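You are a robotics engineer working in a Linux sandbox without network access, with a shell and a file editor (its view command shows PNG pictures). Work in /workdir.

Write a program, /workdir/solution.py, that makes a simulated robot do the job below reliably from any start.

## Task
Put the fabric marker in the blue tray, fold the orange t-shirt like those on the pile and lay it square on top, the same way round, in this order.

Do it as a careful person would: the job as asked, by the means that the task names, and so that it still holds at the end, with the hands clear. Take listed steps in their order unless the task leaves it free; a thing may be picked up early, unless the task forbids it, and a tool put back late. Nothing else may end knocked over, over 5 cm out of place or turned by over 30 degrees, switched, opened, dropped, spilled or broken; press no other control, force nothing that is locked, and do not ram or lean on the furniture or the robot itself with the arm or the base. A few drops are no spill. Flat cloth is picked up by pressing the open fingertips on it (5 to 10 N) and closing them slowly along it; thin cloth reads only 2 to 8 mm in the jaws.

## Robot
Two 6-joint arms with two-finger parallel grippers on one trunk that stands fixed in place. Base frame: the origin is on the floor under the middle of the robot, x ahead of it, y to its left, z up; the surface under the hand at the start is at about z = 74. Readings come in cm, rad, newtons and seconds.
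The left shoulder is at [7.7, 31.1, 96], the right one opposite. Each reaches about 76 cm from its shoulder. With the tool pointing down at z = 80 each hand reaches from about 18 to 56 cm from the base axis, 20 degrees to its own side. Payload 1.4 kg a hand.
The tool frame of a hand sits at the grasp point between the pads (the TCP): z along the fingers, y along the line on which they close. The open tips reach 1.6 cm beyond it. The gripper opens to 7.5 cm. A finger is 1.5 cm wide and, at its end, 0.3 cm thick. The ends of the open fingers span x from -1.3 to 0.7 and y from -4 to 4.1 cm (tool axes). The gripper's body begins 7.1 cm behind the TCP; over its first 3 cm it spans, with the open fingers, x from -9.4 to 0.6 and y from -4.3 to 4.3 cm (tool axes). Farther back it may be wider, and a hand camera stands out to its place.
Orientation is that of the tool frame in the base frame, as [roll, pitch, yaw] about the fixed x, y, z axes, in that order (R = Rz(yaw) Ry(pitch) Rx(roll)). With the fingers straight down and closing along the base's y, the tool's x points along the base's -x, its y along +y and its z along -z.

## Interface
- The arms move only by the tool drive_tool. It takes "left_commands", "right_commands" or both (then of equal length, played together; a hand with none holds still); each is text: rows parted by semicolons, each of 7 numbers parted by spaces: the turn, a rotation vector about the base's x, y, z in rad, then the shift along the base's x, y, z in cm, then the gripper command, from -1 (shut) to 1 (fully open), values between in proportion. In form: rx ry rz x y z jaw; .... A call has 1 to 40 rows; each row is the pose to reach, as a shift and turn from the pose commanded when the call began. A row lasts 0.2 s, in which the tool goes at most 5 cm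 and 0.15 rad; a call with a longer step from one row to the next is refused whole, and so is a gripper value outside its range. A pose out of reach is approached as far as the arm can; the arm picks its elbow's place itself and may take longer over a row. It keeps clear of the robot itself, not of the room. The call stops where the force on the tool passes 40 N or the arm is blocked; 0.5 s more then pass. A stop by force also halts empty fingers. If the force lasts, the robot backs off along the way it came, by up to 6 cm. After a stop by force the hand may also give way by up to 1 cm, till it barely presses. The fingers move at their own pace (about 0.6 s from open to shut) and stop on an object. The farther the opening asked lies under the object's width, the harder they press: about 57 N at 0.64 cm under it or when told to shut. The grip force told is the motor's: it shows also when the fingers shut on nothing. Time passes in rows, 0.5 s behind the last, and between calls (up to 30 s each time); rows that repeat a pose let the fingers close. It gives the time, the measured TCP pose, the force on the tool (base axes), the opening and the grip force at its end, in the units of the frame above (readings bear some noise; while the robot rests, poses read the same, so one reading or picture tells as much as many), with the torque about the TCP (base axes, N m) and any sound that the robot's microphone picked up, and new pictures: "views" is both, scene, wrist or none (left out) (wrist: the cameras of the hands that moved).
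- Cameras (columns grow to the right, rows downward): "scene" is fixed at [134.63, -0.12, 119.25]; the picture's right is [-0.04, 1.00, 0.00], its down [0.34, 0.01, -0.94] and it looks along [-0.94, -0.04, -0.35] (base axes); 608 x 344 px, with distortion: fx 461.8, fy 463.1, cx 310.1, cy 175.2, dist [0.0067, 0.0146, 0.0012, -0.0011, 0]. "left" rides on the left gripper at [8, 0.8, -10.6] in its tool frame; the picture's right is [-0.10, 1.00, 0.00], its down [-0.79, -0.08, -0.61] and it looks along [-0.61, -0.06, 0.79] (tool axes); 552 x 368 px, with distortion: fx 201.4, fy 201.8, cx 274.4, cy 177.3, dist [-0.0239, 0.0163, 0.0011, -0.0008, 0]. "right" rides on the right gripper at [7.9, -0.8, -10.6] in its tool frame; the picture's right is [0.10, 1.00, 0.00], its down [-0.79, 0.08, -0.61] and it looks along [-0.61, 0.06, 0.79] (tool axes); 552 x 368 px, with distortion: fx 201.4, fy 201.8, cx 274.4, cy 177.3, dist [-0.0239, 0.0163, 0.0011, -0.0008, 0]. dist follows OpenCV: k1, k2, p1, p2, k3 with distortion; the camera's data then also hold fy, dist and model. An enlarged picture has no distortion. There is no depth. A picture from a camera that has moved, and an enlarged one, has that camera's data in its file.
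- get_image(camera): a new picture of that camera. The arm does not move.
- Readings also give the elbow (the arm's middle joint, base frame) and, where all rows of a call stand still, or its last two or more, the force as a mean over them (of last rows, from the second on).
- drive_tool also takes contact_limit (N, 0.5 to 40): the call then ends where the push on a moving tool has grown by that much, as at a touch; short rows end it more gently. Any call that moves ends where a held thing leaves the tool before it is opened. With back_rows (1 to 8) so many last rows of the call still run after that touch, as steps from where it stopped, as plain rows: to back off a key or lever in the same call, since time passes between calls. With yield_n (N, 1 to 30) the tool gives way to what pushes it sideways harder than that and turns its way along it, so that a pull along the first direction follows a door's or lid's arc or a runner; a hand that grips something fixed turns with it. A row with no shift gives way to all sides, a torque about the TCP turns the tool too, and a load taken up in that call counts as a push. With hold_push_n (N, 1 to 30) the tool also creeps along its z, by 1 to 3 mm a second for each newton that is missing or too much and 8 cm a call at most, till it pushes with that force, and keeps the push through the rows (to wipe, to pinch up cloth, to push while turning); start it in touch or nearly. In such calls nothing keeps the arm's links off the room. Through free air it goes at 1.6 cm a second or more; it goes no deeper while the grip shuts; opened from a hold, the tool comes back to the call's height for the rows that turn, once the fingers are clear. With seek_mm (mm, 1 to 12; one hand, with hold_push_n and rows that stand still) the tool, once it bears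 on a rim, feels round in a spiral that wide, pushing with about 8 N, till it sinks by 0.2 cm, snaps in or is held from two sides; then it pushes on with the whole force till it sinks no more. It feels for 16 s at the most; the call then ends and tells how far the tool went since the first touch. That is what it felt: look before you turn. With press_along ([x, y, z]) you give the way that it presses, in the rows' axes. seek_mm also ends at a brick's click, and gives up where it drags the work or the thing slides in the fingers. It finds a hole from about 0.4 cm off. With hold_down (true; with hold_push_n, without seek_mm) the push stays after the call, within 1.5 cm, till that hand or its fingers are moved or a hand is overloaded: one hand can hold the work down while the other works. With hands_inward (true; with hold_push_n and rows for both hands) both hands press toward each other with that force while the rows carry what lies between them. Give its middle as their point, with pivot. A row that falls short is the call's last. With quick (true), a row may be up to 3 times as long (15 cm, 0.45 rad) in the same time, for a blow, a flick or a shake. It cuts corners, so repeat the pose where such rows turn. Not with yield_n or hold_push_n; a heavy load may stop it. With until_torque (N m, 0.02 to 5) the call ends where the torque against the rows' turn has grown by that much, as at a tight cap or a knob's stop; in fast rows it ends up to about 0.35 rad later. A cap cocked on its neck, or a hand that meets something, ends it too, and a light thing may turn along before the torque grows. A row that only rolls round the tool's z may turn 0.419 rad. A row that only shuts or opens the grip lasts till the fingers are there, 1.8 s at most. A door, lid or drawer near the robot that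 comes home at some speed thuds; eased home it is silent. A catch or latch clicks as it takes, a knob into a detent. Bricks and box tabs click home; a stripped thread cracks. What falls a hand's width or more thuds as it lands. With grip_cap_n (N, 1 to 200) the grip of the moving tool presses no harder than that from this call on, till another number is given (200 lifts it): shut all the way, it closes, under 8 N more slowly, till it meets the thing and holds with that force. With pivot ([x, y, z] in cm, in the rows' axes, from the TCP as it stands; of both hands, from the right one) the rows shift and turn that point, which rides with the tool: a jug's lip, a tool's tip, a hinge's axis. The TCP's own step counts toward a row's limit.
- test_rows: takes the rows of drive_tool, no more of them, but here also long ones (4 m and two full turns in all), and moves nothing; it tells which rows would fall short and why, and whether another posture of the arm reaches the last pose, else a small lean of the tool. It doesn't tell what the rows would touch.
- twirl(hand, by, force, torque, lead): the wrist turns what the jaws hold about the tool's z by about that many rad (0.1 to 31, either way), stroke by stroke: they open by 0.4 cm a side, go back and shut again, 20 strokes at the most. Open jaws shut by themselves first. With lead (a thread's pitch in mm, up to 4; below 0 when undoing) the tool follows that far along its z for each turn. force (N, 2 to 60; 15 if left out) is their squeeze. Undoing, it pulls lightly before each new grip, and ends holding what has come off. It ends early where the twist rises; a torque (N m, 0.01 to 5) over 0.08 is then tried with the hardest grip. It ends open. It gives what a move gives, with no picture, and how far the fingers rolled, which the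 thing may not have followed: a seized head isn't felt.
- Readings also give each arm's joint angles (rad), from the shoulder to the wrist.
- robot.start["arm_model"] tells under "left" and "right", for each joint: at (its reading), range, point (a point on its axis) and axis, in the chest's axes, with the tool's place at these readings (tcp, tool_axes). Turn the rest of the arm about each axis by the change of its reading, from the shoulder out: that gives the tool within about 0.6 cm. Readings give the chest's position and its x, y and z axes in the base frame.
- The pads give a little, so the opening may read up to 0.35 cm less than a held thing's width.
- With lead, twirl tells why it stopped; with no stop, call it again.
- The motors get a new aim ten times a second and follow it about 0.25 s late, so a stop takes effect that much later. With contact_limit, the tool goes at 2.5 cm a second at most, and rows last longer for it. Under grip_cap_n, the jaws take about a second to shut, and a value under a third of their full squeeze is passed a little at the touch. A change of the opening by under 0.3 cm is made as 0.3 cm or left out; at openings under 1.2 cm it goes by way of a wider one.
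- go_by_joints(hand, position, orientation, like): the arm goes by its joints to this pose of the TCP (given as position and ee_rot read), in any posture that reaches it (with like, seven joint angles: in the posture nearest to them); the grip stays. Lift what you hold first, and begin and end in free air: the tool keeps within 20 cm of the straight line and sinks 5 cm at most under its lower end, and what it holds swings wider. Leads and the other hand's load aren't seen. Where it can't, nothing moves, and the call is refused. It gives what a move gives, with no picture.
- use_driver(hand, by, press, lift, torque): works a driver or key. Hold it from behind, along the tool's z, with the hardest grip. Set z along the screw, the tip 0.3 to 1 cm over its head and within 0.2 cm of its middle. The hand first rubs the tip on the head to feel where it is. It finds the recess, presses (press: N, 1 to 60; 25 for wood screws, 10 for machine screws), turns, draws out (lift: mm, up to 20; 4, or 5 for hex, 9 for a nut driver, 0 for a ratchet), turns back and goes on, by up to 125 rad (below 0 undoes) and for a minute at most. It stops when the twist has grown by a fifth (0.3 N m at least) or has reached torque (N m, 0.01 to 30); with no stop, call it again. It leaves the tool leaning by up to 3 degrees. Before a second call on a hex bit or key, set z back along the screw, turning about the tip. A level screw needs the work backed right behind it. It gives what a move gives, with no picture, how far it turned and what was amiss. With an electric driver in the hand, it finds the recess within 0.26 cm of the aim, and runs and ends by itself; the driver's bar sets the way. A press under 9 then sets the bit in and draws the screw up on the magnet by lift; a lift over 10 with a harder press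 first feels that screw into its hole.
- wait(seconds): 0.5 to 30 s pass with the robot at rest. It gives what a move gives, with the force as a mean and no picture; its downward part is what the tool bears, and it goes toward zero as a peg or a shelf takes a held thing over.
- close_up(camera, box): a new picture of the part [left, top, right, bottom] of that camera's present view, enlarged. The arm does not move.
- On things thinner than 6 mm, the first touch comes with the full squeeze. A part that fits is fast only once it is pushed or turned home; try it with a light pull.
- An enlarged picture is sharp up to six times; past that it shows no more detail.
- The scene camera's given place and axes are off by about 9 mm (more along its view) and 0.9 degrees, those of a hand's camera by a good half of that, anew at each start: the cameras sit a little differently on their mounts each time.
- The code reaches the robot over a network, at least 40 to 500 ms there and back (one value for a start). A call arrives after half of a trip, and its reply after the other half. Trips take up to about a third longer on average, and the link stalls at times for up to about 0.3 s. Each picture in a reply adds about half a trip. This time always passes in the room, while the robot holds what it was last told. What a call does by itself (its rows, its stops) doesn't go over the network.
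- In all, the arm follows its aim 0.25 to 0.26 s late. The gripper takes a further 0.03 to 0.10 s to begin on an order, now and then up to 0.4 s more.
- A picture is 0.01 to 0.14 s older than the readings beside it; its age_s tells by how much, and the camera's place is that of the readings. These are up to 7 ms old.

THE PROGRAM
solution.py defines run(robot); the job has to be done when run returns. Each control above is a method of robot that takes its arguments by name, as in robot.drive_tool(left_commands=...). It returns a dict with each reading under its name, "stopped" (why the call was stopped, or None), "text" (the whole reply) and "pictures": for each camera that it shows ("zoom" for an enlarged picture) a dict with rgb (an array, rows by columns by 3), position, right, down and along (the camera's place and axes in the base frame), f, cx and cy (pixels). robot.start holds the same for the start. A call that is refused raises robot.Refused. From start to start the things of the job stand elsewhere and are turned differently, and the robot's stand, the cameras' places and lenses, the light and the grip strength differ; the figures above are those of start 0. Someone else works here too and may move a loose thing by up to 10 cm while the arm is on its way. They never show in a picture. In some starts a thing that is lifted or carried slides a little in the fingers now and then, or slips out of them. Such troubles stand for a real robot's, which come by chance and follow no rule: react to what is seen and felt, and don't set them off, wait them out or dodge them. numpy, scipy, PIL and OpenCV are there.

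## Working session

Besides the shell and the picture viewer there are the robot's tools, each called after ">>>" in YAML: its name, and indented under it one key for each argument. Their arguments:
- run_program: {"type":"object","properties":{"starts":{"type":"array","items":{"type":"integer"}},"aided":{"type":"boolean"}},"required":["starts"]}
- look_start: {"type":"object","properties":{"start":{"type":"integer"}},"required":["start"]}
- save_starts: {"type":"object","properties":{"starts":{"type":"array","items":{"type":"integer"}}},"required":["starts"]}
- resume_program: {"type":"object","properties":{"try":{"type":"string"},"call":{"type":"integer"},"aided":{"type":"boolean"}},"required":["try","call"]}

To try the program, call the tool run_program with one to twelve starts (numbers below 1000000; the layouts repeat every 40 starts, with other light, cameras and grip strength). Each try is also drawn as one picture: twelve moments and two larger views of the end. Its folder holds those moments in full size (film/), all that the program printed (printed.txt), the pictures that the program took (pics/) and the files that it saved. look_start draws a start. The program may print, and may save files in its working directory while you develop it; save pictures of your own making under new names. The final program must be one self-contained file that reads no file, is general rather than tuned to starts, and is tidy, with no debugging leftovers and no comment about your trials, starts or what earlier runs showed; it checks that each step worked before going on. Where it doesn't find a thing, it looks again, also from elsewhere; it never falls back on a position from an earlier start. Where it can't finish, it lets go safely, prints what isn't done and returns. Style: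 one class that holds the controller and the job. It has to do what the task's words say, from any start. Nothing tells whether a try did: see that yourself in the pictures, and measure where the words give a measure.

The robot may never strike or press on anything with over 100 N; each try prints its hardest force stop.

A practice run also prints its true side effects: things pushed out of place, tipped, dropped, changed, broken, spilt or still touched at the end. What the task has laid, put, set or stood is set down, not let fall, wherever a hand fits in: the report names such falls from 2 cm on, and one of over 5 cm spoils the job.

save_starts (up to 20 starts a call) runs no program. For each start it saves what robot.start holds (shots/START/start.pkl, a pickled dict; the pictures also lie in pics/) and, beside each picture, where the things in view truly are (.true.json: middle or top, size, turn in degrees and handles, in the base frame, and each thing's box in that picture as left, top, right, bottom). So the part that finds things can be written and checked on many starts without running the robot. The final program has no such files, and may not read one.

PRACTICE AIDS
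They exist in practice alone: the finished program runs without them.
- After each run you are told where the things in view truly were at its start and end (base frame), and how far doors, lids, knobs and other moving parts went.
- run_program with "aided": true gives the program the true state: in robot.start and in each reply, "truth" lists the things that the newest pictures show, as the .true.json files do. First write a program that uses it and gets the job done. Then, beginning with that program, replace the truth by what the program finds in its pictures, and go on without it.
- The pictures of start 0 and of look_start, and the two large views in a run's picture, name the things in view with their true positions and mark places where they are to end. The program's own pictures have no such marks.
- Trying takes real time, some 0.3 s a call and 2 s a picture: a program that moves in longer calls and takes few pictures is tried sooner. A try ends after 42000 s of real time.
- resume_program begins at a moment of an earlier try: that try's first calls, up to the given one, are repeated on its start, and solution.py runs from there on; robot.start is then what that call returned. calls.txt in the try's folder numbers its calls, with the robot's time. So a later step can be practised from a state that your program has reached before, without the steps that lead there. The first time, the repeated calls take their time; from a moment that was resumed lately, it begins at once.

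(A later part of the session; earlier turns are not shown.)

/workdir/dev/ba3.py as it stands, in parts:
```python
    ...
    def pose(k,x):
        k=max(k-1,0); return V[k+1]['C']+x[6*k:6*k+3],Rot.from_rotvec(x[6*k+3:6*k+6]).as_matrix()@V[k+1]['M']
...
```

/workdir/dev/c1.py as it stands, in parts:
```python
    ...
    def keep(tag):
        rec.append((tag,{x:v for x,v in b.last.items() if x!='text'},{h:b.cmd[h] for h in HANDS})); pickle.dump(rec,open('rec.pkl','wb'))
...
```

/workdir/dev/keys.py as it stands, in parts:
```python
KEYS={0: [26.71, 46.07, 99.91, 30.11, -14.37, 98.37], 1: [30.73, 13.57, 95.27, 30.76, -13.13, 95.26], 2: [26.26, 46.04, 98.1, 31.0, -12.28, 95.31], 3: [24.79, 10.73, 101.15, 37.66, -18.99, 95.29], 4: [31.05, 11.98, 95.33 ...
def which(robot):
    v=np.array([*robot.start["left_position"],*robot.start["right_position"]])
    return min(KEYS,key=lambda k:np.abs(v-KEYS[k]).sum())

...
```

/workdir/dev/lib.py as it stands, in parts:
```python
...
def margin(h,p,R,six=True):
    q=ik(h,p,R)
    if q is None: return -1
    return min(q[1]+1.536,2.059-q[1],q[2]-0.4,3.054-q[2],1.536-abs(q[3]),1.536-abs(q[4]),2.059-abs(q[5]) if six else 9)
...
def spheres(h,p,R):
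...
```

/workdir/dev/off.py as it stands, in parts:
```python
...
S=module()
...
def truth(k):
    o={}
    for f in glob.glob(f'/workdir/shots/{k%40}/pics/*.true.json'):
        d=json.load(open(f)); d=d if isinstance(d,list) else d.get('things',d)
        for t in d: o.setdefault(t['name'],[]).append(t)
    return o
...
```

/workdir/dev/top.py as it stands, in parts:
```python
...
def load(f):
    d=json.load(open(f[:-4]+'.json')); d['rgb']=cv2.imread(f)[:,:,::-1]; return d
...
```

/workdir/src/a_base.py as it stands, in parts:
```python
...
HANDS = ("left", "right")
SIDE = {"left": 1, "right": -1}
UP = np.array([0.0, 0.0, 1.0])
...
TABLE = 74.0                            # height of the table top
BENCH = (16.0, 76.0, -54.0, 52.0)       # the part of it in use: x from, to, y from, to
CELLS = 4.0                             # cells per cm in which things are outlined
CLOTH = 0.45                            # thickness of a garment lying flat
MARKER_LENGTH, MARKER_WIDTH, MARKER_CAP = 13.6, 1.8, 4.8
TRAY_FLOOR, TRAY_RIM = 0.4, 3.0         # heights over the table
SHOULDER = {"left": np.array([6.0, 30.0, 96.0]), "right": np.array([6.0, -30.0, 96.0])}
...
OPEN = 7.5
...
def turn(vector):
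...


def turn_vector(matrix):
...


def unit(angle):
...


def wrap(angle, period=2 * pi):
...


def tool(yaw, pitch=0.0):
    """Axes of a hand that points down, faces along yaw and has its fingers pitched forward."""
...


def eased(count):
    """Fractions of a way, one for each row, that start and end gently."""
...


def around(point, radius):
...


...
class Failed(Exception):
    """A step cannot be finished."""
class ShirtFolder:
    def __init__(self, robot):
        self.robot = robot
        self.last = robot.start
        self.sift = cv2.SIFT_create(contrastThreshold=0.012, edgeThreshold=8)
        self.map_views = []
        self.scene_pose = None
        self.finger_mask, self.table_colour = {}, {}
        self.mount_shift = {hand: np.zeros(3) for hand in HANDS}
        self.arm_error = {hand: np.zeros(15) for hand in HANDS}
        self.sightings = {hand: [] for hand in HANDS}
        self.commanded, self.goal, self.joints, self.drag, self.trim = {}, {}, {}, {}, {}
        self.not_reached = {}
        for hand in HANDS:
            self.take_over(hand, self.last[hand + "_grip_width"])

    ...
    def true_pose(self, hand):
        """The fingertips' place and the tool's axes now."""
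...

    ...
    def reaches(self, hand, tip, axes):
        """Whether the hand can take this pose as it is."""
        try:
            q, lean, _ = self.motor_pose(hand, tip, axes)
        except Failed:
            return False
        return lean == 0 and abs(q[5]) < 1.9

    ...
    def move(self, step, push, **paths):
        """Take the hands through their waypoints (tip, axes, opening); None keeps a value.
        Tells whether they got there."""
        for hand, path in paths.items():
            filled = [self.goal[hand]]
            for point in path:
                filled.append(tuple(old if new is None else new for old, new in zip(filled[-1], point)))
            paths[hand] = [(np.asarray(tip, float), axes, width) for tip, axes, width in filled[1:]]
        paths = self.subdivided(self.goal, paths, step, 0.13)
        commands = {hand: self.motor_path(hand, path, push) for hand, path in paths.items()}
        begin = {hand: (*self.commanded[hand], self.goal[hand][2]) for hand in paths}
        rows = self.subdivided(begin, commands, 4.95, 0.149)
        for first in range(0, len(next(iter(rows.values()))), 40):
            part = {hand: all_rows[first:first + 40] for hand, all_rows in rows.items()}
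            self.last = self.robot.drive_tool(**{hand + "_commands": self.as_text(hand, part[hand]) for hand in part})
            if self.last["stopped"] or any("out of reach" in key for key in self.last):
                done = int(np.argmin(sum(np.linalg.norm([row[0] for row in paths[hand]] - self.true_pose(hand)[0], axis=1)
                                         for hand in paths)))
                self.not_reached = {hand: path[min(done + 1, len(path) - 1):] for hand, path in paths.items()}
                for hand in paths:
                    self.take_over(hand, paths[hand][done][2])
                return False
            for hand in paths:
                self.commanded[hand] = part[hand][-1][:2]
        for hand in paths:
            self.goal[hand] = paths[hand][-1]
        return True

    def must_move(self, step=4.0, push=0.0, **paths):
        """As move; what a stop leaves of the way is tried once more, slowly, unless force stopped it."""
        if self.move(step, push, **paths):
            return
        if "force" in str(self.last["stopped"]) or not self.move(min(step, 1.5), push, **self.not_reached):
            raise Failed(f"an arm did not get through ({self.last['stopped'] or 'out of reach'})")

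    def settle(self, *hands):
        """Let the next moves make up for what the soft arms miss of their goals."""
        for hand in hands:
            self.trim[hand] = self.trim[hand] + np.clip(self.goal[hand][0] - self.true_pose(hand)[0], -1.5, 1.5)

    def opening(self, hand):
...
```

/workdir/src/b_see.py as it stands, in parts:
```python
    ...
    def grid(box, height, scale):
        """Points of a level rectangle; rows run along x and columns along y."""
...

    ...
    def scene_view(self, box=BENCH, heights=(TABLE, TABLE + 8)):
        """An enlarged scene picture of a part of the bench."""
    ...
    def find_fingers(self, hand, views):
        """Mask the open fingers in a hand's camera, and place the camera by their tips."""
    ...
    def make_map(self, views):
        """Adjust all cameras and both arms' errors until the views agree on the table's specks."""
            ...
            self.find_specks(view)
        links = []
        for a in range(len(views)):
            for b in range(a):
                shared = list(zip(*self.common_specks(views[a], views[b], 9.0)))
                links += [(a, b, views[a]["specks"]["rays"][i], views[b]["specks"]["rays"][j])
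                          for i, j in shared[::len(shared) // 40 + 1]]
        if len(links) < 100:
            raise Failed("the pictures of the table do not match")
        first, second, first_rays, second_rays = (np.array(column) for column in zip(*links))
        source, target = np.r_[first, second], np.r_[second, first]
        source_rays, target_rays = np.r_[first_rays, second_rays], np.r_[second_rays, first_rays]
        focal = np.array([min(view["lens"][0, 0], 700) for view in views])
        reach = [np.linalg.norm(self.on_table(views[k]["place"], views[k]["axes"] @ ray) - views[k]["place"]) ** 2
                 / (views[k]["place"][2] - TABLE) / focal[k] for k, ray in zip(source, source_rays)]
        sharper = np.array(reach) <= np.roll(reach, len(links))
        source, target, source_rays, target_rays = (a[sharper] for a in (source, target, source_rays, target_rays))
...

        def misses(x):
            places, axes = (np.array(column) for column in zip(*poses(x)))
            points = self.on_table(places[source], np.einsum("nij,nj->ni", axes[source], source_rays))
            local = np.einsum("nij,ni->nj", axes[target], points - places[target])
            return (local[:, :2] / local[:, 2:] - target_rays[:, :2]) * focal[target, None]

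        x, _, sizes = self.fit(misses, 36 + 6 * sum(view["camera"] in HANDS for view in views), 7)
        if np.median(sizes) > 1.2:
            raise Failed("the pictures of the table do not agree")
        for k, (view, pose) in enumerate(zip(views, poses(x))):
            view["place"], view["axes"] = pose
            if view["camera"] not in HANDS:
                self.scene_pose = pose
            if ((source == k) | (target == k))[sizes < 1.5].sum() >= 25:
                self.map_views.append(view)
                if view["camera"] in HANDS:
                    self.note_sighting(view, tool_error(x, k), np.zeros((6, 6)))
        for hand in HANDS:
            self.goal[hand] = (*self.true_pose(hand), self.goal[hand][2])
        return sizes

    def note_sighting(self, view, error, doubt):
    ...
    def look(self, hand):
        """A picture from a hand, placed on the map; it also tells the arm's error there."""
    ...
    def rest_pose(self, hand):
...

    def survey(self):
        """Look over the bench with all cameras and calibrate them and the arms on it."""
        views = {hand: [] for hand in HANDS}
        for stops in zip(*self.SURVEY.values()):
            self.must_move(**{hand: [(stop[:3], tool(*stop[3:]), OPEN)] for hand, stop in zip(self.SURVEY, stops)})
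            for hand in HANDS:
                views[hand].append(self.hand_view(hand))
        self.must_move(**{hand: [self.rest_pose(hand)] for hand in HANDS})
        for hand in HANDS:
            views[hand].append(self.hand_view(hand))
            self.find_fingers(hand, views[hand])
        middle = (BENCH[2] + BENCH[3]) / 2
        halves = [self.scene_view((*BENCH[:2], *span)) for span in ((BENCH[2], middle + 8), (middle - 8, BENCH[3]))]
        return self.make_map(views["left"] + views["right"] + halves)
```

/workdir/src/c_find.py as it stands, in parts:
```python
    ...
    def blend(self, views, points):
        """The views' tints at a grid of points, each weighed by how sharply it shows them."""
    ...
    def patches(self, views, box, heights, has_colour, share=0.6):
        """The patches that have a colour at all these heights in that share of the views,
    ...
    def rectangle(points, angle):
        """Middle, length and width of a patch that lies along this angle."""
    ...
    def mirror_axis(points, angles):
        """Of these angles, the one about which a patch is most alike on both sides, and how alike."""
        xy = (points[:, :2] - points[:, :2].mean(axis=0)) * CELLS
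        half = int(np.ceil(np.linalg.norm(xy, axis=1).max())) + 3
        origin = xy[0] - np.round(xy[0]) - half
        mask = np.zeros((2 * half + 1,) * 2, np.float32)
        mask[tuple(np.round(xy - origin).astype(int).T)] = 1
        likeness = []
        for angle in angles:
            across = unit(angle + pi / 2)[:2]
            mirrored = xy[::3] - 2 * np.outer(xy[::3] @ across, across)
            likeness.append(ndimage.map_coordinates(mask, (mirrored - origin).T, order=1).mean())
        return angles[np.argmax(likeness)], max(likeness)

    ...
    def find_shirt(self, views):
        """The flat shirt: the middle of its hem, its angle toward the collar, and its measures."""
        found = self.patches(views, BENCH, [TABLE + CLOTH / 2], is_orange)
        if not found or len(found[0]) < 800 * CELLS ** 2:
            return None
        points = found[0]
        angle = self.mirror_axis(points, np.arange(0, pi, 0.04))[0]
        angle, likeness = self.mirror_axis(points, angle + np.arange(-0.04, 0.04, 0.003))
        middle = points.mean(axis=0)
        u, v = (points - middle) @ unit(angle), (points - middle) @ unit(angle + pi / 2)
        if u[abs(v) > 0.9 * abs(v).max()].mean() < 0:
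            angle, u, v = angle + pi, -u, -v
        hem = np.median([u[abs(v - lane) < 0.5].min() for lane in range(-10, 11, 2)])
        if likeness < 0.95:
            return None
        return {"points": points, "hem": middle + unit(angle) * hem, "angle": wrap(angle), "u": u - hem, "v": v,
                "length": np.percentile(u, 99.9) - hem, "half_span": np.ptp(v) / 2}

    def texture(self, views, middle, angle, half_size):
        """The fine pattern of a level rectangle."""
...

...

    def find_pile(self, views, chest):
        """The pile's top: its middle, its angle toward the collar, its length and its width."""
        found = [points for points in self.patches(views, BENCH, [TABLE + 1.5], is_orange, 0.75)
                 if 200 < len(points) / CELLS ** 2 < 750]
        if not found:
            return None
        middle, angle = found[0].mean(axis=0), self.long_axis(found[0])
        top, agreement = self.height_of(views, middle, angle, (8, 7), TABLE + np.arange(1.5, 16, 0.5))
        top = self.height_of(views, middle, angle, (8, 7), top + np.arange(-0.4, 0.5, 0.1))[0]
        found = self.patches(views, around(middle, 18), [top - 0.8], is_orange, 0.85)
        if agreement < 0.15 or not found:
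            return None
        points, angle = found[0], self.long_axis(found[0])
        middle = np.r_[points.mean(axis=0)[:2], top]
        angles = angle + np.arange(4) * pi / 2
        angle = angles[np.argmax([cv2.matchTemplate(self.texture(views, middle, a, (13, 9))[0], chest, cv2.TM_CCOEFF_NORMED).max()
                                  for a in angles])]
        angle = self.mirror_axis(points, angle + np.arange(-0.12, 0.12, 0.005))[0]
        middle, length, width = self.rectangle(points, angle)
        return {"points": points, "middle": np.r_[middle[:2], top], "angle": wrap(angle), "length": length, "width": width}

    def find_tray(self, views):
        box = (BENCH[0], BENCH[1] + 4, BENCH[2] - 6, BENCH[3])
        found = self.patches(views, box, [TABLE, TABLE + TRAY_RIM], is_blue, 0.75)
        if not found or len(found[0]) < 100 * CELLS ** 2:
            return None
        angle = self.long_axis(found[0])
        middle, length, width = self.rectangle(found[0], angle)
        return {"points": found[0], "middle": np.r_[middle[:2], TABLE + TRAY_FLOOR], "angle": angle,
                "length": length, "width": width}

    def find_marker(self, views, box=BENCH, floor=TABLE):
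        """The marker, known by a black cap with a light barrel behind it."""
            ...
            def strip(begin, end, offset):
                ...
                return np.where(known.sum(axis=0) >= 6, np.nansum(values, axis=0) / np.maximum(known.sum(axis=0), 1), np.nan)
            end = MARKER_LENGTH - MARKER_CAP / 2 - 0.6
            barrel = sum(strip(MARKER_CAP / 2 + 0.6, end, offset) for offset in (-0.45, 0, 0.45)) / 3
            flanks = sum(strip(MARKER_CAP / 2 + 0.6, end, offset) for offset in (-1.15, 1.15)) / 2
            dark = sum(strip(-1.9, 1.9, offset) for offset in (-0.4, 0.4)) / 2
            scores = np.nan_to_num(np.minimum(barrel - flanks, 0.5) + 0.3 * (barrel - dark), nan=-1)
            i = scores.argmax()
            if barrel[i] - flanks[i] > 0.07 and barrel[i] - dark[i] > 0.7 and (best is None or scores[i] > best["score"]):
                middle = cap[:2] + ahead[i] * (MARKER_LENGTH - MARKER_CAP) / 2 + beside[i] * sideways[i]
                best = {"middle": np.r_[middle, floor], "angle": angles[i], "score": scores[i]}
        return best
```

```bash
cd /workdir && python3 - <<'E'
s=open('src/c_find.py').read()
s=s.replace("is_blue, 0.75)\n        if not found or len(found[0]) < 100 * CELLS ** 2:","is_blue)\n        if not found or len(found[0]) < 90 * CELLS ** 2:")
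s=s.replace("ahead[i] * (MARKER_LENGTH - MARKER_CAP) / 2 +","ahead[i] * (MARKER_LENGTH / 2 - 2) +")
s=s.replace('''        return {"points": points, "hem": middle + unit(angle) * hem, "angle": wrap(angle), "u": u - hem, "v": v,
                "length": np.percentile(u, 99.9) - hem, "half_span": np.ptp(v) / 2}''','''        collar = np.percentile(u, 99.9)
        return {"points": points, "hem": middle + unit(angle) * hem, "angle": wrap(angle), "u": u - hem, "v": v,
                "length": collar - hem, "half_span": np.ptp(v) / 2,
                "chest": self.texture(views, middle + unit(angle) * (collar - 11), angle, (9, 6))[0]}''')
s=s.replace('''    def find_pile(self, views, chest):''','''    def find_chest(self, views, middle, angle):
        """How well the shirt's collar and print show on a level rectangle, and where from its middle."""
        match = cv2.matchTemplate(self.texture(views, middle, angle, (14, 11))[0], self.shirt["chest"], cv2.TM_CCOEFF_NORMED)
        return match.max(), np.array(np.unravel_index(match.argmax(), match.shape)) / CELLS - 5

    def find_pile(self, views):''')
s=s.replace('''np.argmax([cv2.matchTemplate(self.texture(views, middle, a, (13, 9))[0], chest, cv2.TM_CCOEFF_NORMED).max()
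                                  for a in angles])]''','''np.argmax([self.find_chest(views, middle, a)[0] for a in angles])]''')
s+='''    def search(self, name, find, views):
        """Find a thing in these views or, failing that, in new ones from all over the bench."""
        found = find(views)
        for shift in ((0, 0, 0), (4, 0, 3)):
            if found is None:
                found = find(self.tour(self.look, shift) + self.scene_views())
        if found is None:
            raise Failed(f"the {name} was not found")
        return found

    def still_there(self, thing, views, has_colour):
        """Whether new views show a thing's colour where it was found."""
        points = thing["points"][None, ::len(thing["points"]) // 4000 + 1]
        tints, shown = self.blend(views, points)
        return (has_colour(tints) | (tints.max(axis=2) < 0.5))[shown].sum() > 0.96 * shown.sum()

'''
open('src/c_find.py','w').write(s)
s=open('src/b_see.py').read()
a=s.index('    def survey(self):')
s=s[:a]+'''    def rest(self, *hands):
        self.must_move(**{hand: [self.rest_pose(hand)] for hand in hands})

    def tour(self, take_view, shift=(0, 0, 0)):
        """Pictures of the whole bench from both hands, which end at rest."""
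        views = []
        for stops in zip(*self.SURVEY.values()):
            self.must_move(**{hand: [(np.add(stop[:3], shift), tool(*stop[3:]), OPEN)] for hand, stop in zip(HANDS, stops)})
            views += [take_view(hand) for hand in HANDS]
        self.rest(*HANDS)
        return views + [take_view(hand) for hand in HANDS]

    def scene_views(self):
        middle = (BENCH[2] + BENCH[3]) / 2
        return [self.scene_view((*BENCH[:2], *span)) for span in ((BENCH[2], middle + 8), (middle - 8, BENCH[3]))]

    def survey(self):
        """Look over the bench with all cameras and calibrate them and the arms on it."""
        for shift in ((0, 0, 0), (3, 0, -2), (-2, 0, 2)):
            views = self.tour(self.hand_view, shift)
            for hand in HANDS:
                self.find_fingers(hand, [view for view in views if view["camera"] == hand])
            views += self.scene_views()
            if self.make_map(views):
                return views
        raise Failed("the pictures of the table do not agree")

'''
s=s.replace('''            raise Failed("the pictures of the table do not match")''','''            return False''')
s=s.replace('''        if np.median(sizes) > 1.2:
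            raise Failed("the pictures of the table do not agree")''','''        if np.median(sizes) > 1.2:
            return False''')
s=s.replace("        return sizes\n","        return True\n")
open('src/b_see.py','w').write(s)
s=open('src/a_base.py').read()
s=s.replace("        self.scene_pose = None\n","        self.scene_pose = self.shirt = self.pile = None\n")
open('src/a_base.py','w').write(s)
E
cat > src/d_marker.py <<'E'
    # ---------------------------------------------------------------- the marker

    CARRY_HEIGHT = 4.2
    MARKER_OPENING = 4.4

    @staticmethod
    def marker_pose(middle, yaw, pitch, roll):
        """Where the hand is when it holds the marker lying on this point; roll turns it about its length."""
        axes = turn(unit(yaw) * roll) @ tool(yaw, pitch)
        return middle + UP * MARKER_WIDTH / 2 + axes[:, 2] * 0.55, axes

    def plan_hold(self, hand, middle, angle, pitches, most_roll):
        """The most upright (yaw, pitch, roll) with which a hand can be at a marker lying there."""
        heading = atan2(*(middle - SHOULDER[hand])[1::-1])
        holds = [(heading + wrap(angle + flip - heading), pitch, roll) for flip in (0, pi) for pitch in pitches
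                 for roll in np.arange(-7, 8) * 0.1 if abs(roll) <= most_roll]
        for hold in sorted(holds, key=lambda h: h[1] + 2 * abs(h[2]) + 0.1 * abs(h[0] - heading)):
            tip, axes = self.marker_pose(middle, *hold)
            if abs(hold[0] - heading) < 2 and self.reaches(hand, tip + UP * self.CARRY_HEIGHT, axes):
                return hold
        return None

    def plan_pick(self, hand, marker):
        return self.plan_hold(hand, marker["middle"], marker["angle"], np.arange(7) * 0.1, 0.25 if hand == "right" else 0.55)

    @staticmethod
    def lies_on(point, thing):
        return np.linalg.norm(thing["points"][:, :2] - point[:2], axis=1).min() < 0.5

    def locate_marker(self, views, tray, box=BENCH):
        """The marker, with the height of what it lies on."""
        marker = self.find_marker(views, box)
        if marker and (self.lies_on(marker["middle"], tray) or self.lies_on(marker["middle"], self.shirt)):
            return self.find_marker(views, around(marker["middle"], 12), TABLE + TRAY_FLOOR)
        return marker

    @staticmethod
    def in_tray(marker, tray):
        ends = marker["middle"] + np.outer([-0.5, 0.5], unit(marker["angle"]) * MARKER_LENGTH) - tray["middle"]
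        return (abs(ends @ unit(tray["angle"])).max() < tray["length"] / 2
                and abs(ends @ unit(tray["angle"] + pi / 2)).max() < tray["width"] / 2)

    def relay_spot(self):
        """A bare place where the left hand can lay the marker pointing at the right shoulder."""
        cloth = self.shirt["points"][::7]
        spots = self.grid((25, 46, 0, 45), TABLE, 1.0).reshape(-1, 3)
        for spot in spots[np.argsort(np.linalg.norm(spots - SHOULDER["right"], axis=1))]:
            angle = atan2(*(spot - SHOULDER["right"])[1::-1])
            if hypot(*(spot - SHOULDER["left"])[:2]) > 19 and all(
                    np.linalg.norm(cloth - spot - unit(angle) * along, axis=1).min() > 2 for along in (-7, 0, 7)):
                return {"middle": spot, "angle": angle}
        raise Failed("there is no room to pass the marker on")

    def pick_marker(self, hand, marker, tray):
        """Grip the marker where it is seen from just above. Gives the hold, or None."""
        for _ in range(4):
            hold = marker and self.plan_pick(hand, marker)
            if hold is None:
                return None
            tip, axes = self.marker_pose(marker["middle"], *hold)
            above = tip - axes[:, 2] * 8
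            over = [(np.r_[above[:2], 90], axes, OPEN)] if np.linalg.norm(above - self.goal[hand][0]) > 12 else []
            self.must_move(**{hand: over + [(above, axes, OPEN)]})
            self.settle(hand)
            before, marker = marker, self.locate_marker([self.look(hand)], tray, around(marker["middle"], 18))
            if marker and np.linalg.norm(marker["middle"] - before["middle"]) < 2.5:
                hold = (hold[0] + wrap(marker["angle"] - hold[0], pi), *hold[1:])
                if abs(wrap(marker["angle"] - before["angle"], pi)) < 0.25:
                    break
        else:
            return None
        tip, axes = self.marker_pose(marker["middle"], *hold)
        self.must_move(2.5, **{hand: [(tip - axes[:, 2] * 4, axes, self.MARKER_OPENING)]})
        self.settle(hand)
        self.must_move(1.2, **{hand: [(tip, None, None), (None, None, None), (None, None, 2.6), (None, None, 0.0)]})
        if not self.holds_marker(hand):
            return None
        self.must_move(1.5, **{hand: [(tip + UP * self.CARRY_HEIGHT, None, None)]})
        return (marker["middle"], *hold) if self.holds_marker(hand) else None

    def holds_marker(self, hand):
        return 0.9 < self.opening(hand) < 2.8

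    def carry_marker(self, hand, held, place):
        """Carry the marker low, level and round the pile, till it is over the place. Gives the new hold."""
        hold = self.plan_hold(hand, place["middle"], place["angle"], [held[2]], 0.75)
        if hold is None:
            raise Failed(f"the {hand} hand cannot reach the place for the marker")
        begin, end, pile = held[0], place["middle"], np.r_[self.pile["middle"][:2], TABLE]
        way = end - begin
        nearest = begin + way * np.clip((pile - begin) @ way / max(way @ way, 1), 0.3, 0.7)
        corner = pile + (nearest - pile) * max(1, 26 / np.linalg.norm(nearest - pile))
        legs = np.cumsum([0, np.linalg.norm(corner - begin), np.linalg.norm(end - corner)])
        path = []
        for t in eased(max(int(legs[2] / 3.2), int(abs(hold[0] - held[1]) / 0.08)) + 3):
            point = np.array([np.interp(t * legs[2], legs, column) for column in zip(begin, corner, end)])
            turned = np.add(held[1:], np.subtract(hold, held[1:]) * min(1, 1.25 * t))
            path.append((*self.marker_pose(point + UP * self.CARRY_HEIGHT, *turned), 0.0))
        if not self.move(4.0, 0.0, **{hand: path}) and self.holds_marker(hand):
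            self.must_move(1.5, **self.not_reached)
        return (end, *hold)

    def set_marker_down(self, hand, held):
        self.settle(hand)
        tip, axes = self.marker_pose(*held)
        self.must_move(1.0, **{hand: [(tip + UP * 0.8, axes, 0.0), (tip + UP * 0.2, None, None), (tip - UP * 0.1, None, None)]})
        width = self.opening(hand) + 1.1
        self.must_move(1.2, **{hand: [(None, None, width), (None, None, None), (tip - axes[:, 2] * 4, None, None)]})

    def rise(self, hand):
        """Draw a hand back and up from what it worked on, and look at that."""
        tip, axes, _ = self.goal[hand]
        clear = tip - axes[:, 2] * 4
        self.must_move(3.0, **{hand: [(clear, None, max(self.opening(hand), 2.5)), (clear - axes[:, 2] * 3 + UP * 3, None, OPEN)]})
        view = self.look(hand)
        self.must_move(**{hand: [(np.r_[self.goal[hand][0][:2], 92], None, None), self.rest_pose(hand)]})
        return view

    def stow_marker(self, views):
        """Bring the marker into the tray; where the right hand cannot reach it, the left passes it on."""
        tray = self.search("tray", self.find_tray, views[-2:])
        for _ in range(9):
            marker = self.search("marker", lambda seen: self.locate_marker(seen, tray), views)
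            if self.in_tray(marker, tray):
                return
            hand = "right" if self.plan_pick("right", marker) else "left"
            held = self.pick_marker(hand, marker, tray)
            if held and hand == "left":
                held = self.carry_marker(hand, held, self.relay_spot())
            elif held:
                for _ in range(3):
                    held = self.carry_marker(hand, held, tray)
                    seen = [self.scene_view(around(tray["middle"], 24))]
                    if self.still_there(tray, seen, is_blue) or not self.holds_marker(hand):
                        break
                    tray = self.find_tray(seen) or tray
            if held and self.holds_marker(hand):
                self.set_marker_down(hand, held)
            views = [self.rise(hand)] + self.scene_views()
            tray = self.search("tray", self.find_tray, views[-2:])
        raise Failed("the marker did not get into the tray")

E
cat > src/e_fold.py <<'E'
    # ---------------------------------------------------------------- the shirt

    FOLD_PLACE, FOLD_ANGLE = np.array([42.8, 4.0, TABLE]), 0.7
    P = dict(line=0.55, taper=0.0, back=12.0, knee=20.0, bulge=1.5, ratio=1.15, w1=3.2, f1=7.5,
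             inset=4.0, pl=0.68, pr=0.68, w2=4.8, f2=8.5, cross=-0.7, taut=0.3, start=1.0, top=0.3, end=0.6,
             bulge2=1.0, low=2.2, sag=0.0, rows2=15)

    def pinch(self, grips, width, push, least):
        """Press the open fingertips on the cloth at each hand's (point, axes) and close them along it,
        till each holds at least that thickness."""
        todo = list(grips)
        for attempt in range(4):
            self.must_move(2.5, **{hand: [(grips[hand][0] + UP * 1.8, grips[hand][1], width)] for hand in todo})
            self.settle(*todo)
            closing = [(0.06 * k, width * max(0, 1 - k / 5)) for k in (0, 0, 1, 2, 3, 4, 5, 6)]
            self.must_move(1.2, push, **{hand: [(grips[hand][0] - UP * depth, None, opening) for depth, opening in closing]
                                         for hand in todo})
            self.must_move(1.2, **{hand: [(grips[hand][0] + UP * 0.6, None, None)] for hand in todo})
            todo = [hand for hand in todo if self.opening(hand) < least]
            if not todo:
                return
            self.must_move(2.0, **{hand: [(None, None, width), (None, None, None), (grips[hand][0] + UP * 7, None, None),
                                          (None, None, OPEN)] for hand in todo})
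            for hand in todo:
                self.look(hand)
            width, push = width + 0.4, push + 1
        raise Failed("the cloth could not be pinched")

    def carry(self, poses):
        """Take both hands through these pairs of poses and make sure that they still hold the cloth."""
        self.must_move(4.4, **{hand: [(*pair[hand], 0.0) for pair in poses] for hand in HANDS})
        if min(self.opening(hand) for hand in HANDS) < 0.04:
            raise Failed("the shirt slipped out of a hand")

    def let_go(self, width, aside):
        self.must_move(3.0, **{hand: [(self.goal[hand][0] + offset, None, width)
                                      for offset in (UP * 0.2, UP * 0.5, UP * 3 + aside, UP * 9 + aside * 1.5)] for hand in HANDS})

    def fold_sides(self):
        """Lift the shirt by its left fold line and lay it to and fro, so that both sides end under its front."""
        P = self.P
        pitches = {"left": 0.42, "right": -0.38}
        for _ in range(3):
            shirt = self.shirt
            along, across = unit(shirt["angle"]), unit(shirt["angle"] + pi / 2)
            half = self.pile["width"] / 2 + P["line"]
            shoulder = shirt["u"][abs(shirt["v"] - half) < 0.4].max()
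            grips = {hand: (shirt["hem"] + along * u + across * half + UP * CLOTH / 2, tool(shirt["angle"], pitches[hand]))
                     for hand, u in (("left", shoulder - 2.0), ("right", 1.6))}
            self.must_move(left=[(grips["left"][0] + UP * 14, grips["left"][1], OPEN), (grips["left"][0] + UP * 9, None, None)],
                           right=[(grips["right"][0] + UP * 17 + along * 4 - across * 8, grips["right"][1], OPEN),
                                  (grips["right"][0] + UP * 9 + along * 2, None, None)])
            if self.still_there(shirt, [self.look(hand) for hand in HANDS], is_orange):
                break
            self.shirt = self.search("shirt", self.find_shirt, self.tour(self.look) + self.scene_views())
        self.pinch(grips, P["w1"], P["f1"], 0.08)
        spacing = np.linalg.norm(grips["left"][0] - grips["right"][0])
        lifted = {"left": (grips["left"][0] + UP * 4.6, grips["left"][1]),
                  "right": (grips["right"][0] + UP * 4.2 - across * 2.5, grips["right"][1])}
        self.carry([{hand: ((lifted[hand][0] + grips[hand][0]) / 2, lifted[hand][1]) for hand in HANDS}, lifted])

        def pair(middle, angle, raised=1.0, roll=0.0):
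            return {hand: (middle + unit(angle) * SIDE[hand] * (spacing + 0.3 * raised) / 2,
                           turn(-unit(angle) * roll) @ tool(angle, pitches[hand] * (1 - raised) + (0.1 + 0.2 * SIDE[hand]) * raised))
                    for hand in HANDS}

        def over_place(sideways, height):
            return self.FOLD_PLACE + unit(self.FOLD_ANGLE + pi / 2) * sideways + UP * height

        hang = shirt["half_span"] + half + 1.1
        knee = np.array([-P["back"], P["knee"] + 2 * (half - 9.7)])
        top = np.array([knee[0] + P["ratio"] * (hang - knee[1]), hang])
        end = np.array([half - 0.7, 1.3])
        begin, first_angle = sum(pose[0] for pose in lifted.values()) / 2, atan2(*(lifted["left"][0] - lifted["right"][0])[1::-1])
        self.carry([pair(begin + (over_place(*top) - begin) * t,
                         self.FOLD_ANGLE + (first_angle - self.FOLD_ANGLE) * max(0, 1 - t) ** 1.6, t) for t in eased(14)])
        self.carry([pair(over_place(*(top + (knee - top) * t)), self.FOLD_ANGLE) for t in eased(12)])
        self.carry([pair(over_place(*(knee + (end - knee) * t + P["bulge"] * 2.83 * t * (1 - t))), self.FOLD_ANGLE + P["taper"] * t, 1.0, 0.3 * t)
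                    for t in eased(13)])
        self.let_go(2.5, unit(self.FOLD_ANGLE + pi / 2))

    def find_strip(self, views):
        """The shirt with its sides folded under: its hem's middle, its angle and its measures."""
        found = self.patches(views, around(self.FOLD_PLACE, 30), [TABLE + CLOTH], is_orange)
        if not found or len(found[0]) < 500 * CELLS ** 2:
            return None
        points = found[0]
        angle = self.mirror_axis(points, self.FOLD_ANGLE + np.arange(-0.3, 0.3, 0.005))[0]
        middle, length, width = self.rectangle(points, angle)
        hem = middle - unit(angle) * length / 2
        u, v = (points - hem) @ unit(angle), (points - hem) @ unit(angle + pi / 2)
        collar = np.percentile(u, 99.8)
        likeness, offset = self.find_chest(views, hem + unit(angle) * (collar - 11) + UP * CLOTH, angle)
        return {"points": points, "hem": hem, "angle": angle, "u": u, "v": v, "length": collar, "width": width,
                "likeness": likeness, "off_middle": offset[1]}

    def look_at_strip(self):
        along, across = unit(self.FOLD_ANGLE), unit(self.FOLD_ANGLE + pi / 2)
        self.must_move(**{hand: [(self.FOLD_PLACE + across * 17 * SIDE[hand] - along * 2 + UP * 22,
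                                  tool(self.FOLD_ANGLE - SIDE[hand] * 1.4, 0.15), OPEN)] for hand in HANDS})
        views = [self.look(hand) for hand in HANDS] + [self.scene_view(around(self.FOLD_PLACE, 25), (TABLE, TABLE + 2))]
        return self.search("shirt", self.find_strip, views)

    def fold_onto_pile(self, strip):
        """Lift the strip by its middle, so that it hangs doubled, and lay it on the pile from the far edge."""
        P = self.P
        pile, pitches = self.pile, {"left": P["pl"], "right": P["pr"]}
        crease = strip["length"] / 2 + P["cross"]
        edges = strip["v"][abs(strip["u"] - crease) < 0.5]
        begin = strip["hem"] + unit(strip["angle"]) * crease + unit(strip["angle"] + pi / 2) * (edges.min() + edges.max()) / 2
        spacing = np.ptp(edges) - 2 * P["inset"]

        def pair(middle, angle, taut=P["taut"]):
            return {hand: (middle + unit(angle + pi / 2) * SIDE[hand] * (spacing + taut) / 2,
                           tool(angle - SIDE[hand] * pi / 2, pitches[hand])) for hand in HANDS}

        begin[2] = TABLE + 2 * CLOTH
        grips = pair(begin, strip["angle"], 0.0)
        self.must_move(**{hand: [(point + UP * 8 + unit(strip["angle"] + pi / 2) * SIDE[hand] * 2, axes, P["w2"])]
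                          for hand, (point, axes) in grips.items()})
        self.pinch(grips, P["w2"], P["f2"], 0.08)
        hang = strip["length"] - crease + P["top"]
        lifted = begin + UP * (hang + 1.5)
        self.carry([pair(begin + (lifted - begin) * t, strip["angle"]) for t in eased(11)])
        toward = unit(pile["angle"])
        top = pile["middle"] + toward * (pile["length"] / 2 + 0.9 + P["start"]) + UP * (hang + 0.6)
        end = pile["middle"] - toward * (pile["length"] / 2 - P["end"]) + UP * P["low"]
        self.carry([pair(np.r_[(lifted + (top - lifted) * t)[:2], lifted[2] + (top - lifted)[2] * min(1, 2 * t)],
                         strip["angle"] + wrap(pile["angle"] - strip["angle"]) * min(1, 1.3 * t)) for t in eased(17)])
        self.carry([pair(top + (end - top) * t + (UP - toward) * P["bulge2"] * 2.83 * t * (1 - t), pile["angle"])
                    for t in eased(P["rows2"])])
        self.let_go(2.2, toward * 0.4)

    def look_at_pile(self):
        """Take the left hand away and look at the pile from above and from both sides."""
        middle, angle = self.pile["middle"], self.pile["angle"]
        self.must_move(left=[((30, 0, 100), tool(-1.0, 0.3), OPEN), self.rest_pose("left")],
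                       right=[(np.r_[middle[:2] + [-3, -6], 99], tool(1.2, 0.1), OPEN)])
        views = []
        for ahead, aside, height, yaw, pitch in ((0, 3, 103, 1.45, -0.22), (8, 0, 103, 0.0, -0.2), (0, -3, 103, -1.45, -0.22)):
            tip = np.r_[middle[:2], height] + unit(angle) * ahead + unit(angle + pi / 2) * aside
            self.must_move(right=[(tip, tool(angle + yaw, pitch), OPEN)])
            views.append(self.look("right"))
        self.must_move(right=[((27, -45, 103), tool(-0.3), OPEN)])
        return views + [self.scene_view(around(middle, 16), (TABLE, middle[2] + 5))]

E
cat > src/f_run.py <<'E'
    # ---------------------------------------------------------------- the job

    def work(self):
        views = self.survey()
        self.shirt = self.search("shirt", self.find_shirt, views)
        self.pile = self.search("pile", self.find_pile, views)
        self.stow_marker(views)
        self.fold_sides()
        self.fold_onto_pile(self.look_at_strip())
        self.look_at_pile()


def run(robot):
    ShirtFolder(robot).work()
E
cat > dev/d_log.py <<'E'


# ================= development wrapper =================
import pickle,time,traceback
np.set_printoptions(precision=2,suppress=True,linewidth=220)
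class Dev(ShirtFolder):
    def say(s,*a): print(*a,file=s.out)
    def move(s,step,push,**paths):
        import sys
        f=sys._getframe(1); names=[]
        while f and len(names)<2:
            if f.f_code.co_name not in('must_move','move','carry') or 0: names.append(f.f_code.co_name+':%d'%f.f_lineno)
            f=f.f_back
        ok=super().move(step,push,**paths); r=s.last
        o='%s t=%.1f real=%.0f'%(names[0],r['t'],time.time()-s.t0)
        for h in paths:
            p,R=s.true_pose(h); g=s.goal[h]
            o+=' | %s %s d%s a%.0f w%.2f Fz%.0f'%(h[0],p.round(1),(p-g[0]).round(1),np.degrees(np.linalg.norm(turn_vector(R@g[1].T))),s.opening(h),r[h+'_force'][2])
        if not ok: o+=' STOP '+str(r.get('text'))[:900].replace('\n',' / ')
        for k in r:
            if 'sound' in k: o+=' [%s: %s]'%(k,r[k])
        s.say(' '.join(o.split())); return ok
    def carry(s,poses):
        try: super().carry(poses)
        finally:
            s.n+=1
            if s.n in SHOTS:
                c=(s.goal['left'][0]+s.goal['right'][0])/2
                s.scene_view(around(c,SHOTS[s.n]),(TABLE,c[2]+4))
    def note(s,name,x):
        s.say('  >',name,x if not isinstance(x,dict) else {k:(np.round(v,2).tolist()) for k,v in x.items() if np.size(v)<5}); return x
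    def search(s,name,find,views): return s.note(name,super().search(name,find,views))
    def plan_hold(s,*a):
        h=super().plan_hold(*a); s.say('  > hold',a[0],h and np.round(h,2)); return h
    def look_at_strip(s):
        st=super().look_at_strip(); s.keep['strip']=st
        s.say('  > edges',[(u,round(float(st['v'][abs(st['u']-u)<.5].min()),1),round(float(st['v'][abs(st['u']-u)<.5].max()),1)) for u in (2,10,21,30,38) if (abs(st['u']-u)<.5).any()]); return st
    def look_at_pile(s):
        v=super().look_at_pile(); s.keep['final']=v; return v
    def survey(s):
        v=super().survey(); s.keep['survey']=v; return v
SHOTS={3:24,6:14,7:16,8:20}
def run(robot):
    j=Dev(robot); j.out=open('out.txt','w',buffering=1); j.t0=time.time(); j.n=0; j.keep={}
    k=which(robot); j.P=dict(j.P,**VAR.get(k,{})); j.say('layout',k,VAR.get(k))
    try: (WORK(j) if 'WORK' in globals() else j.work())
    except Exception: j.say(traceback.format_exc()[-900:])
    j.out.close()
    pickle.dump({a:b for a,b in j.__dict__.items() if a not in('robot','sift','out','last','map_views')},open('state.pkl','wb'))
E
cat > dev/build.sh <<'E'
#!/bin/bash
cd /workdir; (cat src/*.py dev/d_log.py; head -4 dev/keys.py; cat dev/var.py) > solution.py; python3 -c "import ast;ast.parse(open('solution.py').read())"
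E
chmod +x dev/build.sh; cat > dev/var.py <<'E'
VAR={}
E
dev/build.sh; python3 - <<'E'
import sys; sys.path.insert(0,'/workdir/dev')
exec(open('/workdir/dev/keys.py').read()); import numpy as np,pickle
for k in (40,43,46,49): 
    import json; print(k,KEYS[k%40],json.load(open(f'/workdir/runs/014_start{k}/pics/000_left.json'))['position'],json.load(open(f'/workdir/shots/{k%40}/pics/'+[f for f in __import__('os').listdir(f'/workdir/shots/{k%40}/pics') if f.endswith('left.json')][0]))['position'])
E
```

```text
40 [26.71, 46.07, 99.91, 30.11, -14.37, 98.37] [18.73, 46.27, 111.94] [18.8, 46.6, 110.64]
43 [24.79, 10.73, 101.15, 37.66, -18.99, 95.29] [24.1, 10.29, 106.84] [17.14, 11.59, 112.04]
46 [35.06, 18.36, 95.32, 31.46, -10.87, 95.37] [18.54, 47.08, 112.8] [26.98, 19.3, 105.89]
49 [31.64, 10.55, 98.91, 30.77, -11.75, 95.41] [22.02, 15.06, 111.67] [23.58, 11.62, 109.51]
```

```bash
cd /workdir && cat > dev/dry.py <<'E'
"""kinematic dry run with the truth in place of the pictures"""
import sys,time; sys.path.insert(0,'/workdir/dev')
from off import *
import lib
from scipy.spatial.transform import Rotation as Rot
j0,v0=survey(61); SH=j0.find_shirt(v0)
class Fake:
    def __init__(s,k):
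        s.start=pickle.load(open(f'/workdir/shots/{k}/start.pkl','rb')); s.r=dict(s.start); s.t=0; s.worst={}; s.tag=''; s.hold={}
        s.c={h:(np.array(s.r[h+'_position']),Rot.from_euler('xyz',s.r[h+'_ee_rot'])) for h in S.HANDS}
    def note(s,k,v):
        if v<s.worst.get(k,(99,))[0]: s.worst[k]=(round(float(v),1),s.tag)
    def drive_tool(s,**a):
        r=dict(s.r); r['stopped']=None; tr={}
        for h in S.HANDS:
            if h+'_commands' not in a: continue
            rows=np.array([[float(x) for x in l.split()] for l in a[h+'_commands'].split(';')]); assert len(rows)<=40
            p0,R0=s.c[h]; pp,Rp=p0,R0; tr[h]=[]
            for i,w in enumerate(rows):
                p=p0+w[3:6]; R=Rot.from_rotvec(w[:3])*R0
                assert np.linalg.norm(p-pp)<=5.001 and (R*Rp.inv()).magnitude()<=.1501
                s.note('reach',10*lib.margin(h,p,R.as_matrix())); pp,Rp=p,R; tr[h].append((p,R.as_matrix()))
            s.c[h]=(p,R); r[h+'_position']=list(p); r[h+'_ee_rot']=list(R.as_euler('xyz')); r[h+'_grip_width']=max(1.7 if 'marker' in s.tag else .6,(w[6]+1)*3.75)
        n=len(rows)
        for i in range(0,n):
            P={h:tr[h][i] if h in tr else (s.c[h][0],s.c[h][1].as_matrix()) for h in S.HANDS}
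            sp={h:lib.spheres(h,*P[h]) for h in P}; a,b=sp.values()
            s.note('arms',(np.linalg.norm(a[:,None,:3]-b[None,:,:3],axis=2)-a[:,None,3]-b[None,:,3]).min())
            for h in tr:
                x=sp[h]; s.note('cam',(x[-2:,2]-x[-2:,3]).min()-74); y=x[13:]
                s.note('beam',(np.hypot(np.maximum(y[:,0]-15.7,0),np.maximum(np.maximum(y[:,2]-86,79-y[:,2]),0))-y[:,3]).min())
                if 'onto' not in s.tag and 'let_go' not in s.tag:
                    l=abs((y[:,:3]-s.pile['middle'])@S.turn(S.UP*s.pile['angle'])); s.note('pile',(np.linalg.norm(np.maximum(np.c_[l[:,0]-11.5,l[:,1]-9.5,y[:,2]-80.2],0),axis=1)-y[:,3]).min())
        s.t+=n*.2+.7; r['t']=s.t; s.r=r; return r
def rect(c,a,l,w,z):
    g=S.ShirtFolder.grid((-l/2,l/2,-w/2,w/2),0,4.).reshape(-1,3); return g@S.turn(S.UP*a).T+[c[0],c[1],z]
class Dry(S.ShirtFolder):
    def move(s,step,push,**p):
        f=sys._getframe(1); n=[]
        while f: n.append(f.f_code.co_name); f=f.f_back
        s.robot.tag='/'.join([x for x in n if x not in('must_move','work','<module>','carry','stow_marker')][:2]); return super().move(step,push,**p)
    def survey(s): s.tour(s.look); return []
    def look(s,h): return None
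    def scene_view(s,*a): return None
    def still_there(s,*a): return True
    def find_shirt(s,v): return SH
    def find_pile(s,v): return s.robot.pile
    def find_tray(s,v): return s.tray
    def find_marker(s,v,box=None,floor=74.): return dict(middle=np.r_[s.m[0][:2],floor],angle=s.m[1])
    def set_marker_down(s,h,held): super().set_marker_down(h,held); s.m=held; s.holds.append(np.round(held[1:],1).tolist())
    def find_strip(s,v):
        a=s.FOLD_ANGLE; p=rect(s.FOLD_PLACE+S.unit(a),a,43,19,74.4); hem=s.FOLD_PLACE-S.unit(a)*20.5
        return dict(points=p,hem=hem,angle=a,u=(p-hem)@S.unit(a),v=(p-hem)@S.unit(a+np.pi/2),length=44,width=19,likeness=1,off_middle=0)
    def verdict(s,*a): return None
    def judge_pile(s,*a): return []
if __name__=='__main__':
    exec(open('/workdir/dev/var.py').read())
    for k in map(int,sys.argv[1:]):
        T=truth(k); r=Fake(k); P=max(T['folded orange t-shirt'],key=lambda t:t['centre'][2]); M=T['fabric marker'][0]; Y=T['blue tray'][0]
        r.pile=dict(middle=np.add(P['centre'],[-.5,0,.4]),angle=np.radians(P['yaw']+91),length=22,width=18.3)
        j=Dry(r); j.P=dict(j.P,**VAR.get(k,{})); c=Y.get('top',Y.get('centre')); j.holds=[]
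        j.tray=dict(middle=np.r_[c[:2],74.4],angle=np.radians(Y['yaw']),length=18.6,width=9.2,points=rect(c,np.radians(Y['yaw']),18,9,77)); j.m=(np.array(M['centre']),np.radians(M['yaw']))
        t=time.time()
        try: j.work(); e=''
        except S.Failed as x: e='FAILED '+str(x)+' '+r.tag
        print(k,'t=%.0f'%r.t,j.holds,' '.join('%s %.1f(%s)'%(a,b[0],b[1][:14]) for a,b in r.worst.items()),e)
E
python3 dev/dry.py 0 1 2 3 5 6 15 21 25 27 30 37 2>&1 | cut -c1-260
```

```text
0 t=117 [[1.2, 0.0, 0.0], [-1.3, 0.4, 0.2]] reach 0.7(pinch/fold_ont) arms 3.2(let_go/fold_on) cam -0.1(pinch/fold_ont) beam -0.9(fold_onto_pile) pile 7.8(carry_marker) 
1 t=120 [[1.2, 0.0, 0.0], [-1.3, 0.4, 0.2]] reach 0.7(pinch/fold_ont) arms 3.2(fold_sides) cam -0.1(pinch/fold_ont) beam -0.3(fold_onto_pile) pile 8.8(carry_marker) 
2 t=121 [[1.2, 0.1, 0.0], [-1.6, 0.4, 0.3]] reach 0.7(pinch/fold_ont) arms 3.2(let_go/fold_on) cam -0.1(pinch/fold_ont) beam -0.1(fold_sides) pile 9.3(carry_marker) 
3 t=117 [[1.2, 0.0, 0.0], [-1.2, 0.4, 0.0]] reach 0.7(pinch/fold_ont) arms 3.2(fold_sides) cam -0.1(pinch/fold_ont) beam -0.7(fold_onto_pile) pile 8.9(carry_marker) 
5 t=120 [[1.2, 0.1, 0.0], [-1.7, 0.4, 0.0]] reach 0.7(pinch/fold_ont) arms 3.2(fold_sides) cam -0.1(pinch/fold_ont) beam -1.0(fold_onto_pile) pile 7.1(carry_marker) 
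6 t=120 [[1.2, 0.0, 0.0], [-1.3, 0.4, 0.0]] reach 0.7(pinch/fold_ont) arms 3.2(fold_sides) cam -0.1(pinch/fold_ont) beam -0.1(fold_onto_pile) pile 8.8(carry_marker) 
15 t=116 [[1.2, 0.0, 0.0], [1.1, 0.4, -0.1]] reach 0.7(fold_onto_pile) arms 3.2(fold_sides) cam -0.1(pinch/fold_ont) beam -0.5(fold_onto_pile) pile 5.1(carry_marker) 
21 t=117 [[1.2, 0.0, 0.0], [1.3, 0.4, 0.0]] reach 0.7(pinch/fold_ont) arms 3.2(fold_sides) cam -0.1(pinch/fold_ont) beam -0.6(fold_onto_pile) pile 5.3(carry_marker) 
25 t=121 [[1.2, 0.0, 0.0], [-1.6, 0.4, 0.0]] reach 0.7(pinch/fold_ont) arms 3.2(fold_sides) cam -0.1(pinch/fold_ont) beam -0.2(fold_onto_pile) pile 7.5(carry_marker) 
27 t=119 [[1.2, 0.0, 0.0], [-1.4, 0.4, 0.0]] reach 0.7(pinch/fold_ont) arms 3.2(fold_sides) cam -0.1(pinch/fold_ont) beam -0.9(fold_onto_pile) pile 8.7(carry_marker) 
30 t=117 [[1.2, 0.0, 0.0], [1.1, 0.4, -0.2]] reach 0.7(pinch/fold_ont) arms 3.2(fold_sides) cam -0.1(pinch/fold_ont) beam -0.1(fold_onto_pile) pile 5.0(carry_marker) 
37 t=116 [[1.2, 0.0, 0.0], [1.3, 0.4, -0.3]] reach 0.7(fold_onto_pile) arms 2.4(let_go/fold_on) cam -0.1(pinch/fold_ont) beam -1.6(fold_onto_pile) pile 5.7(carry_marker) 
```

```bash
cd /workdir && python3 - <<'E'
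s=open('src/a_base.py').read()
a=s.index('    def must_move'); b=s.index('    def settle')
s=s[:a]+'''    def must_move(self, step=4.0, push=0.0, slack=0.0, **paths):
        """As move, but it may end short by the slack. What a stop leaves of the way is tried once
        more, slowly, unless force stopped it."""
        for speed in (step, min(step, 1.5)):
            if self.move(speed, push, **paths):
                return
            paths = self.not_reached
            if all(np.linalg.norm(path[-1][0] - self.goal[hand][0]) < slack for hand, path in paths.items()):
                return
            if "force" in str(self.last["stopped"]):
                break
        raise Failed(f"an arm did not get through ({self.last['stopped'] or 'out of reach'})")

'''+s[b:]
open('src/a_base.py','w').write(s)
s=open('src/e_fold.py').read()
s=s.replace("self.must_move(4.4, **{hand: [(*pair","self.must_move(4.4, slack=3.0, **{hand: [(*pair")
open('src/e_fold.py','w').write(s)
E
cat > dev/var.py <<'E'
VAR={0:{},1:dict(inset=3.3),2:dict(inset=4.6),3:dict(w2=5.8),4:dict(inset=2.7),5:dict(line=0.),6:dict(inset=4.6,w2=5.8,f2=10),7:dict(inset=3.3,line=0.,w2=5.8),8:dict(taut=1.2),9:dict(taut=-.3,start=2),10:dict(inset=5.2,pl=.76,pr=.76),11:dict(bulge2=0,top=-.7)}
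E
dev/build.sh; python3 dev/dry.py 2 10 | cut -c1-250
```

```text
2 t=121 [[1.2, 0.1, 0.0], [-1.6, 0.4, 0.3]] reach 0.7(let_go/fold_on) arms 3.2(fold_sides) cam -0.1(pinch/fold_ont) beam -0.1(fold_sides) pile 9.3(carry_marker) 
10 t=116 [[1.2, 0.0, 0.0], [1.0, 0.4, 0.0]] reach 0.7(fold_onto_pile) arms 3.2(fold_sides) cam -1.2(pinch/fold_ont) beam -1.5(fold_onto_pile) pile 5.0(carry_marker) 
```

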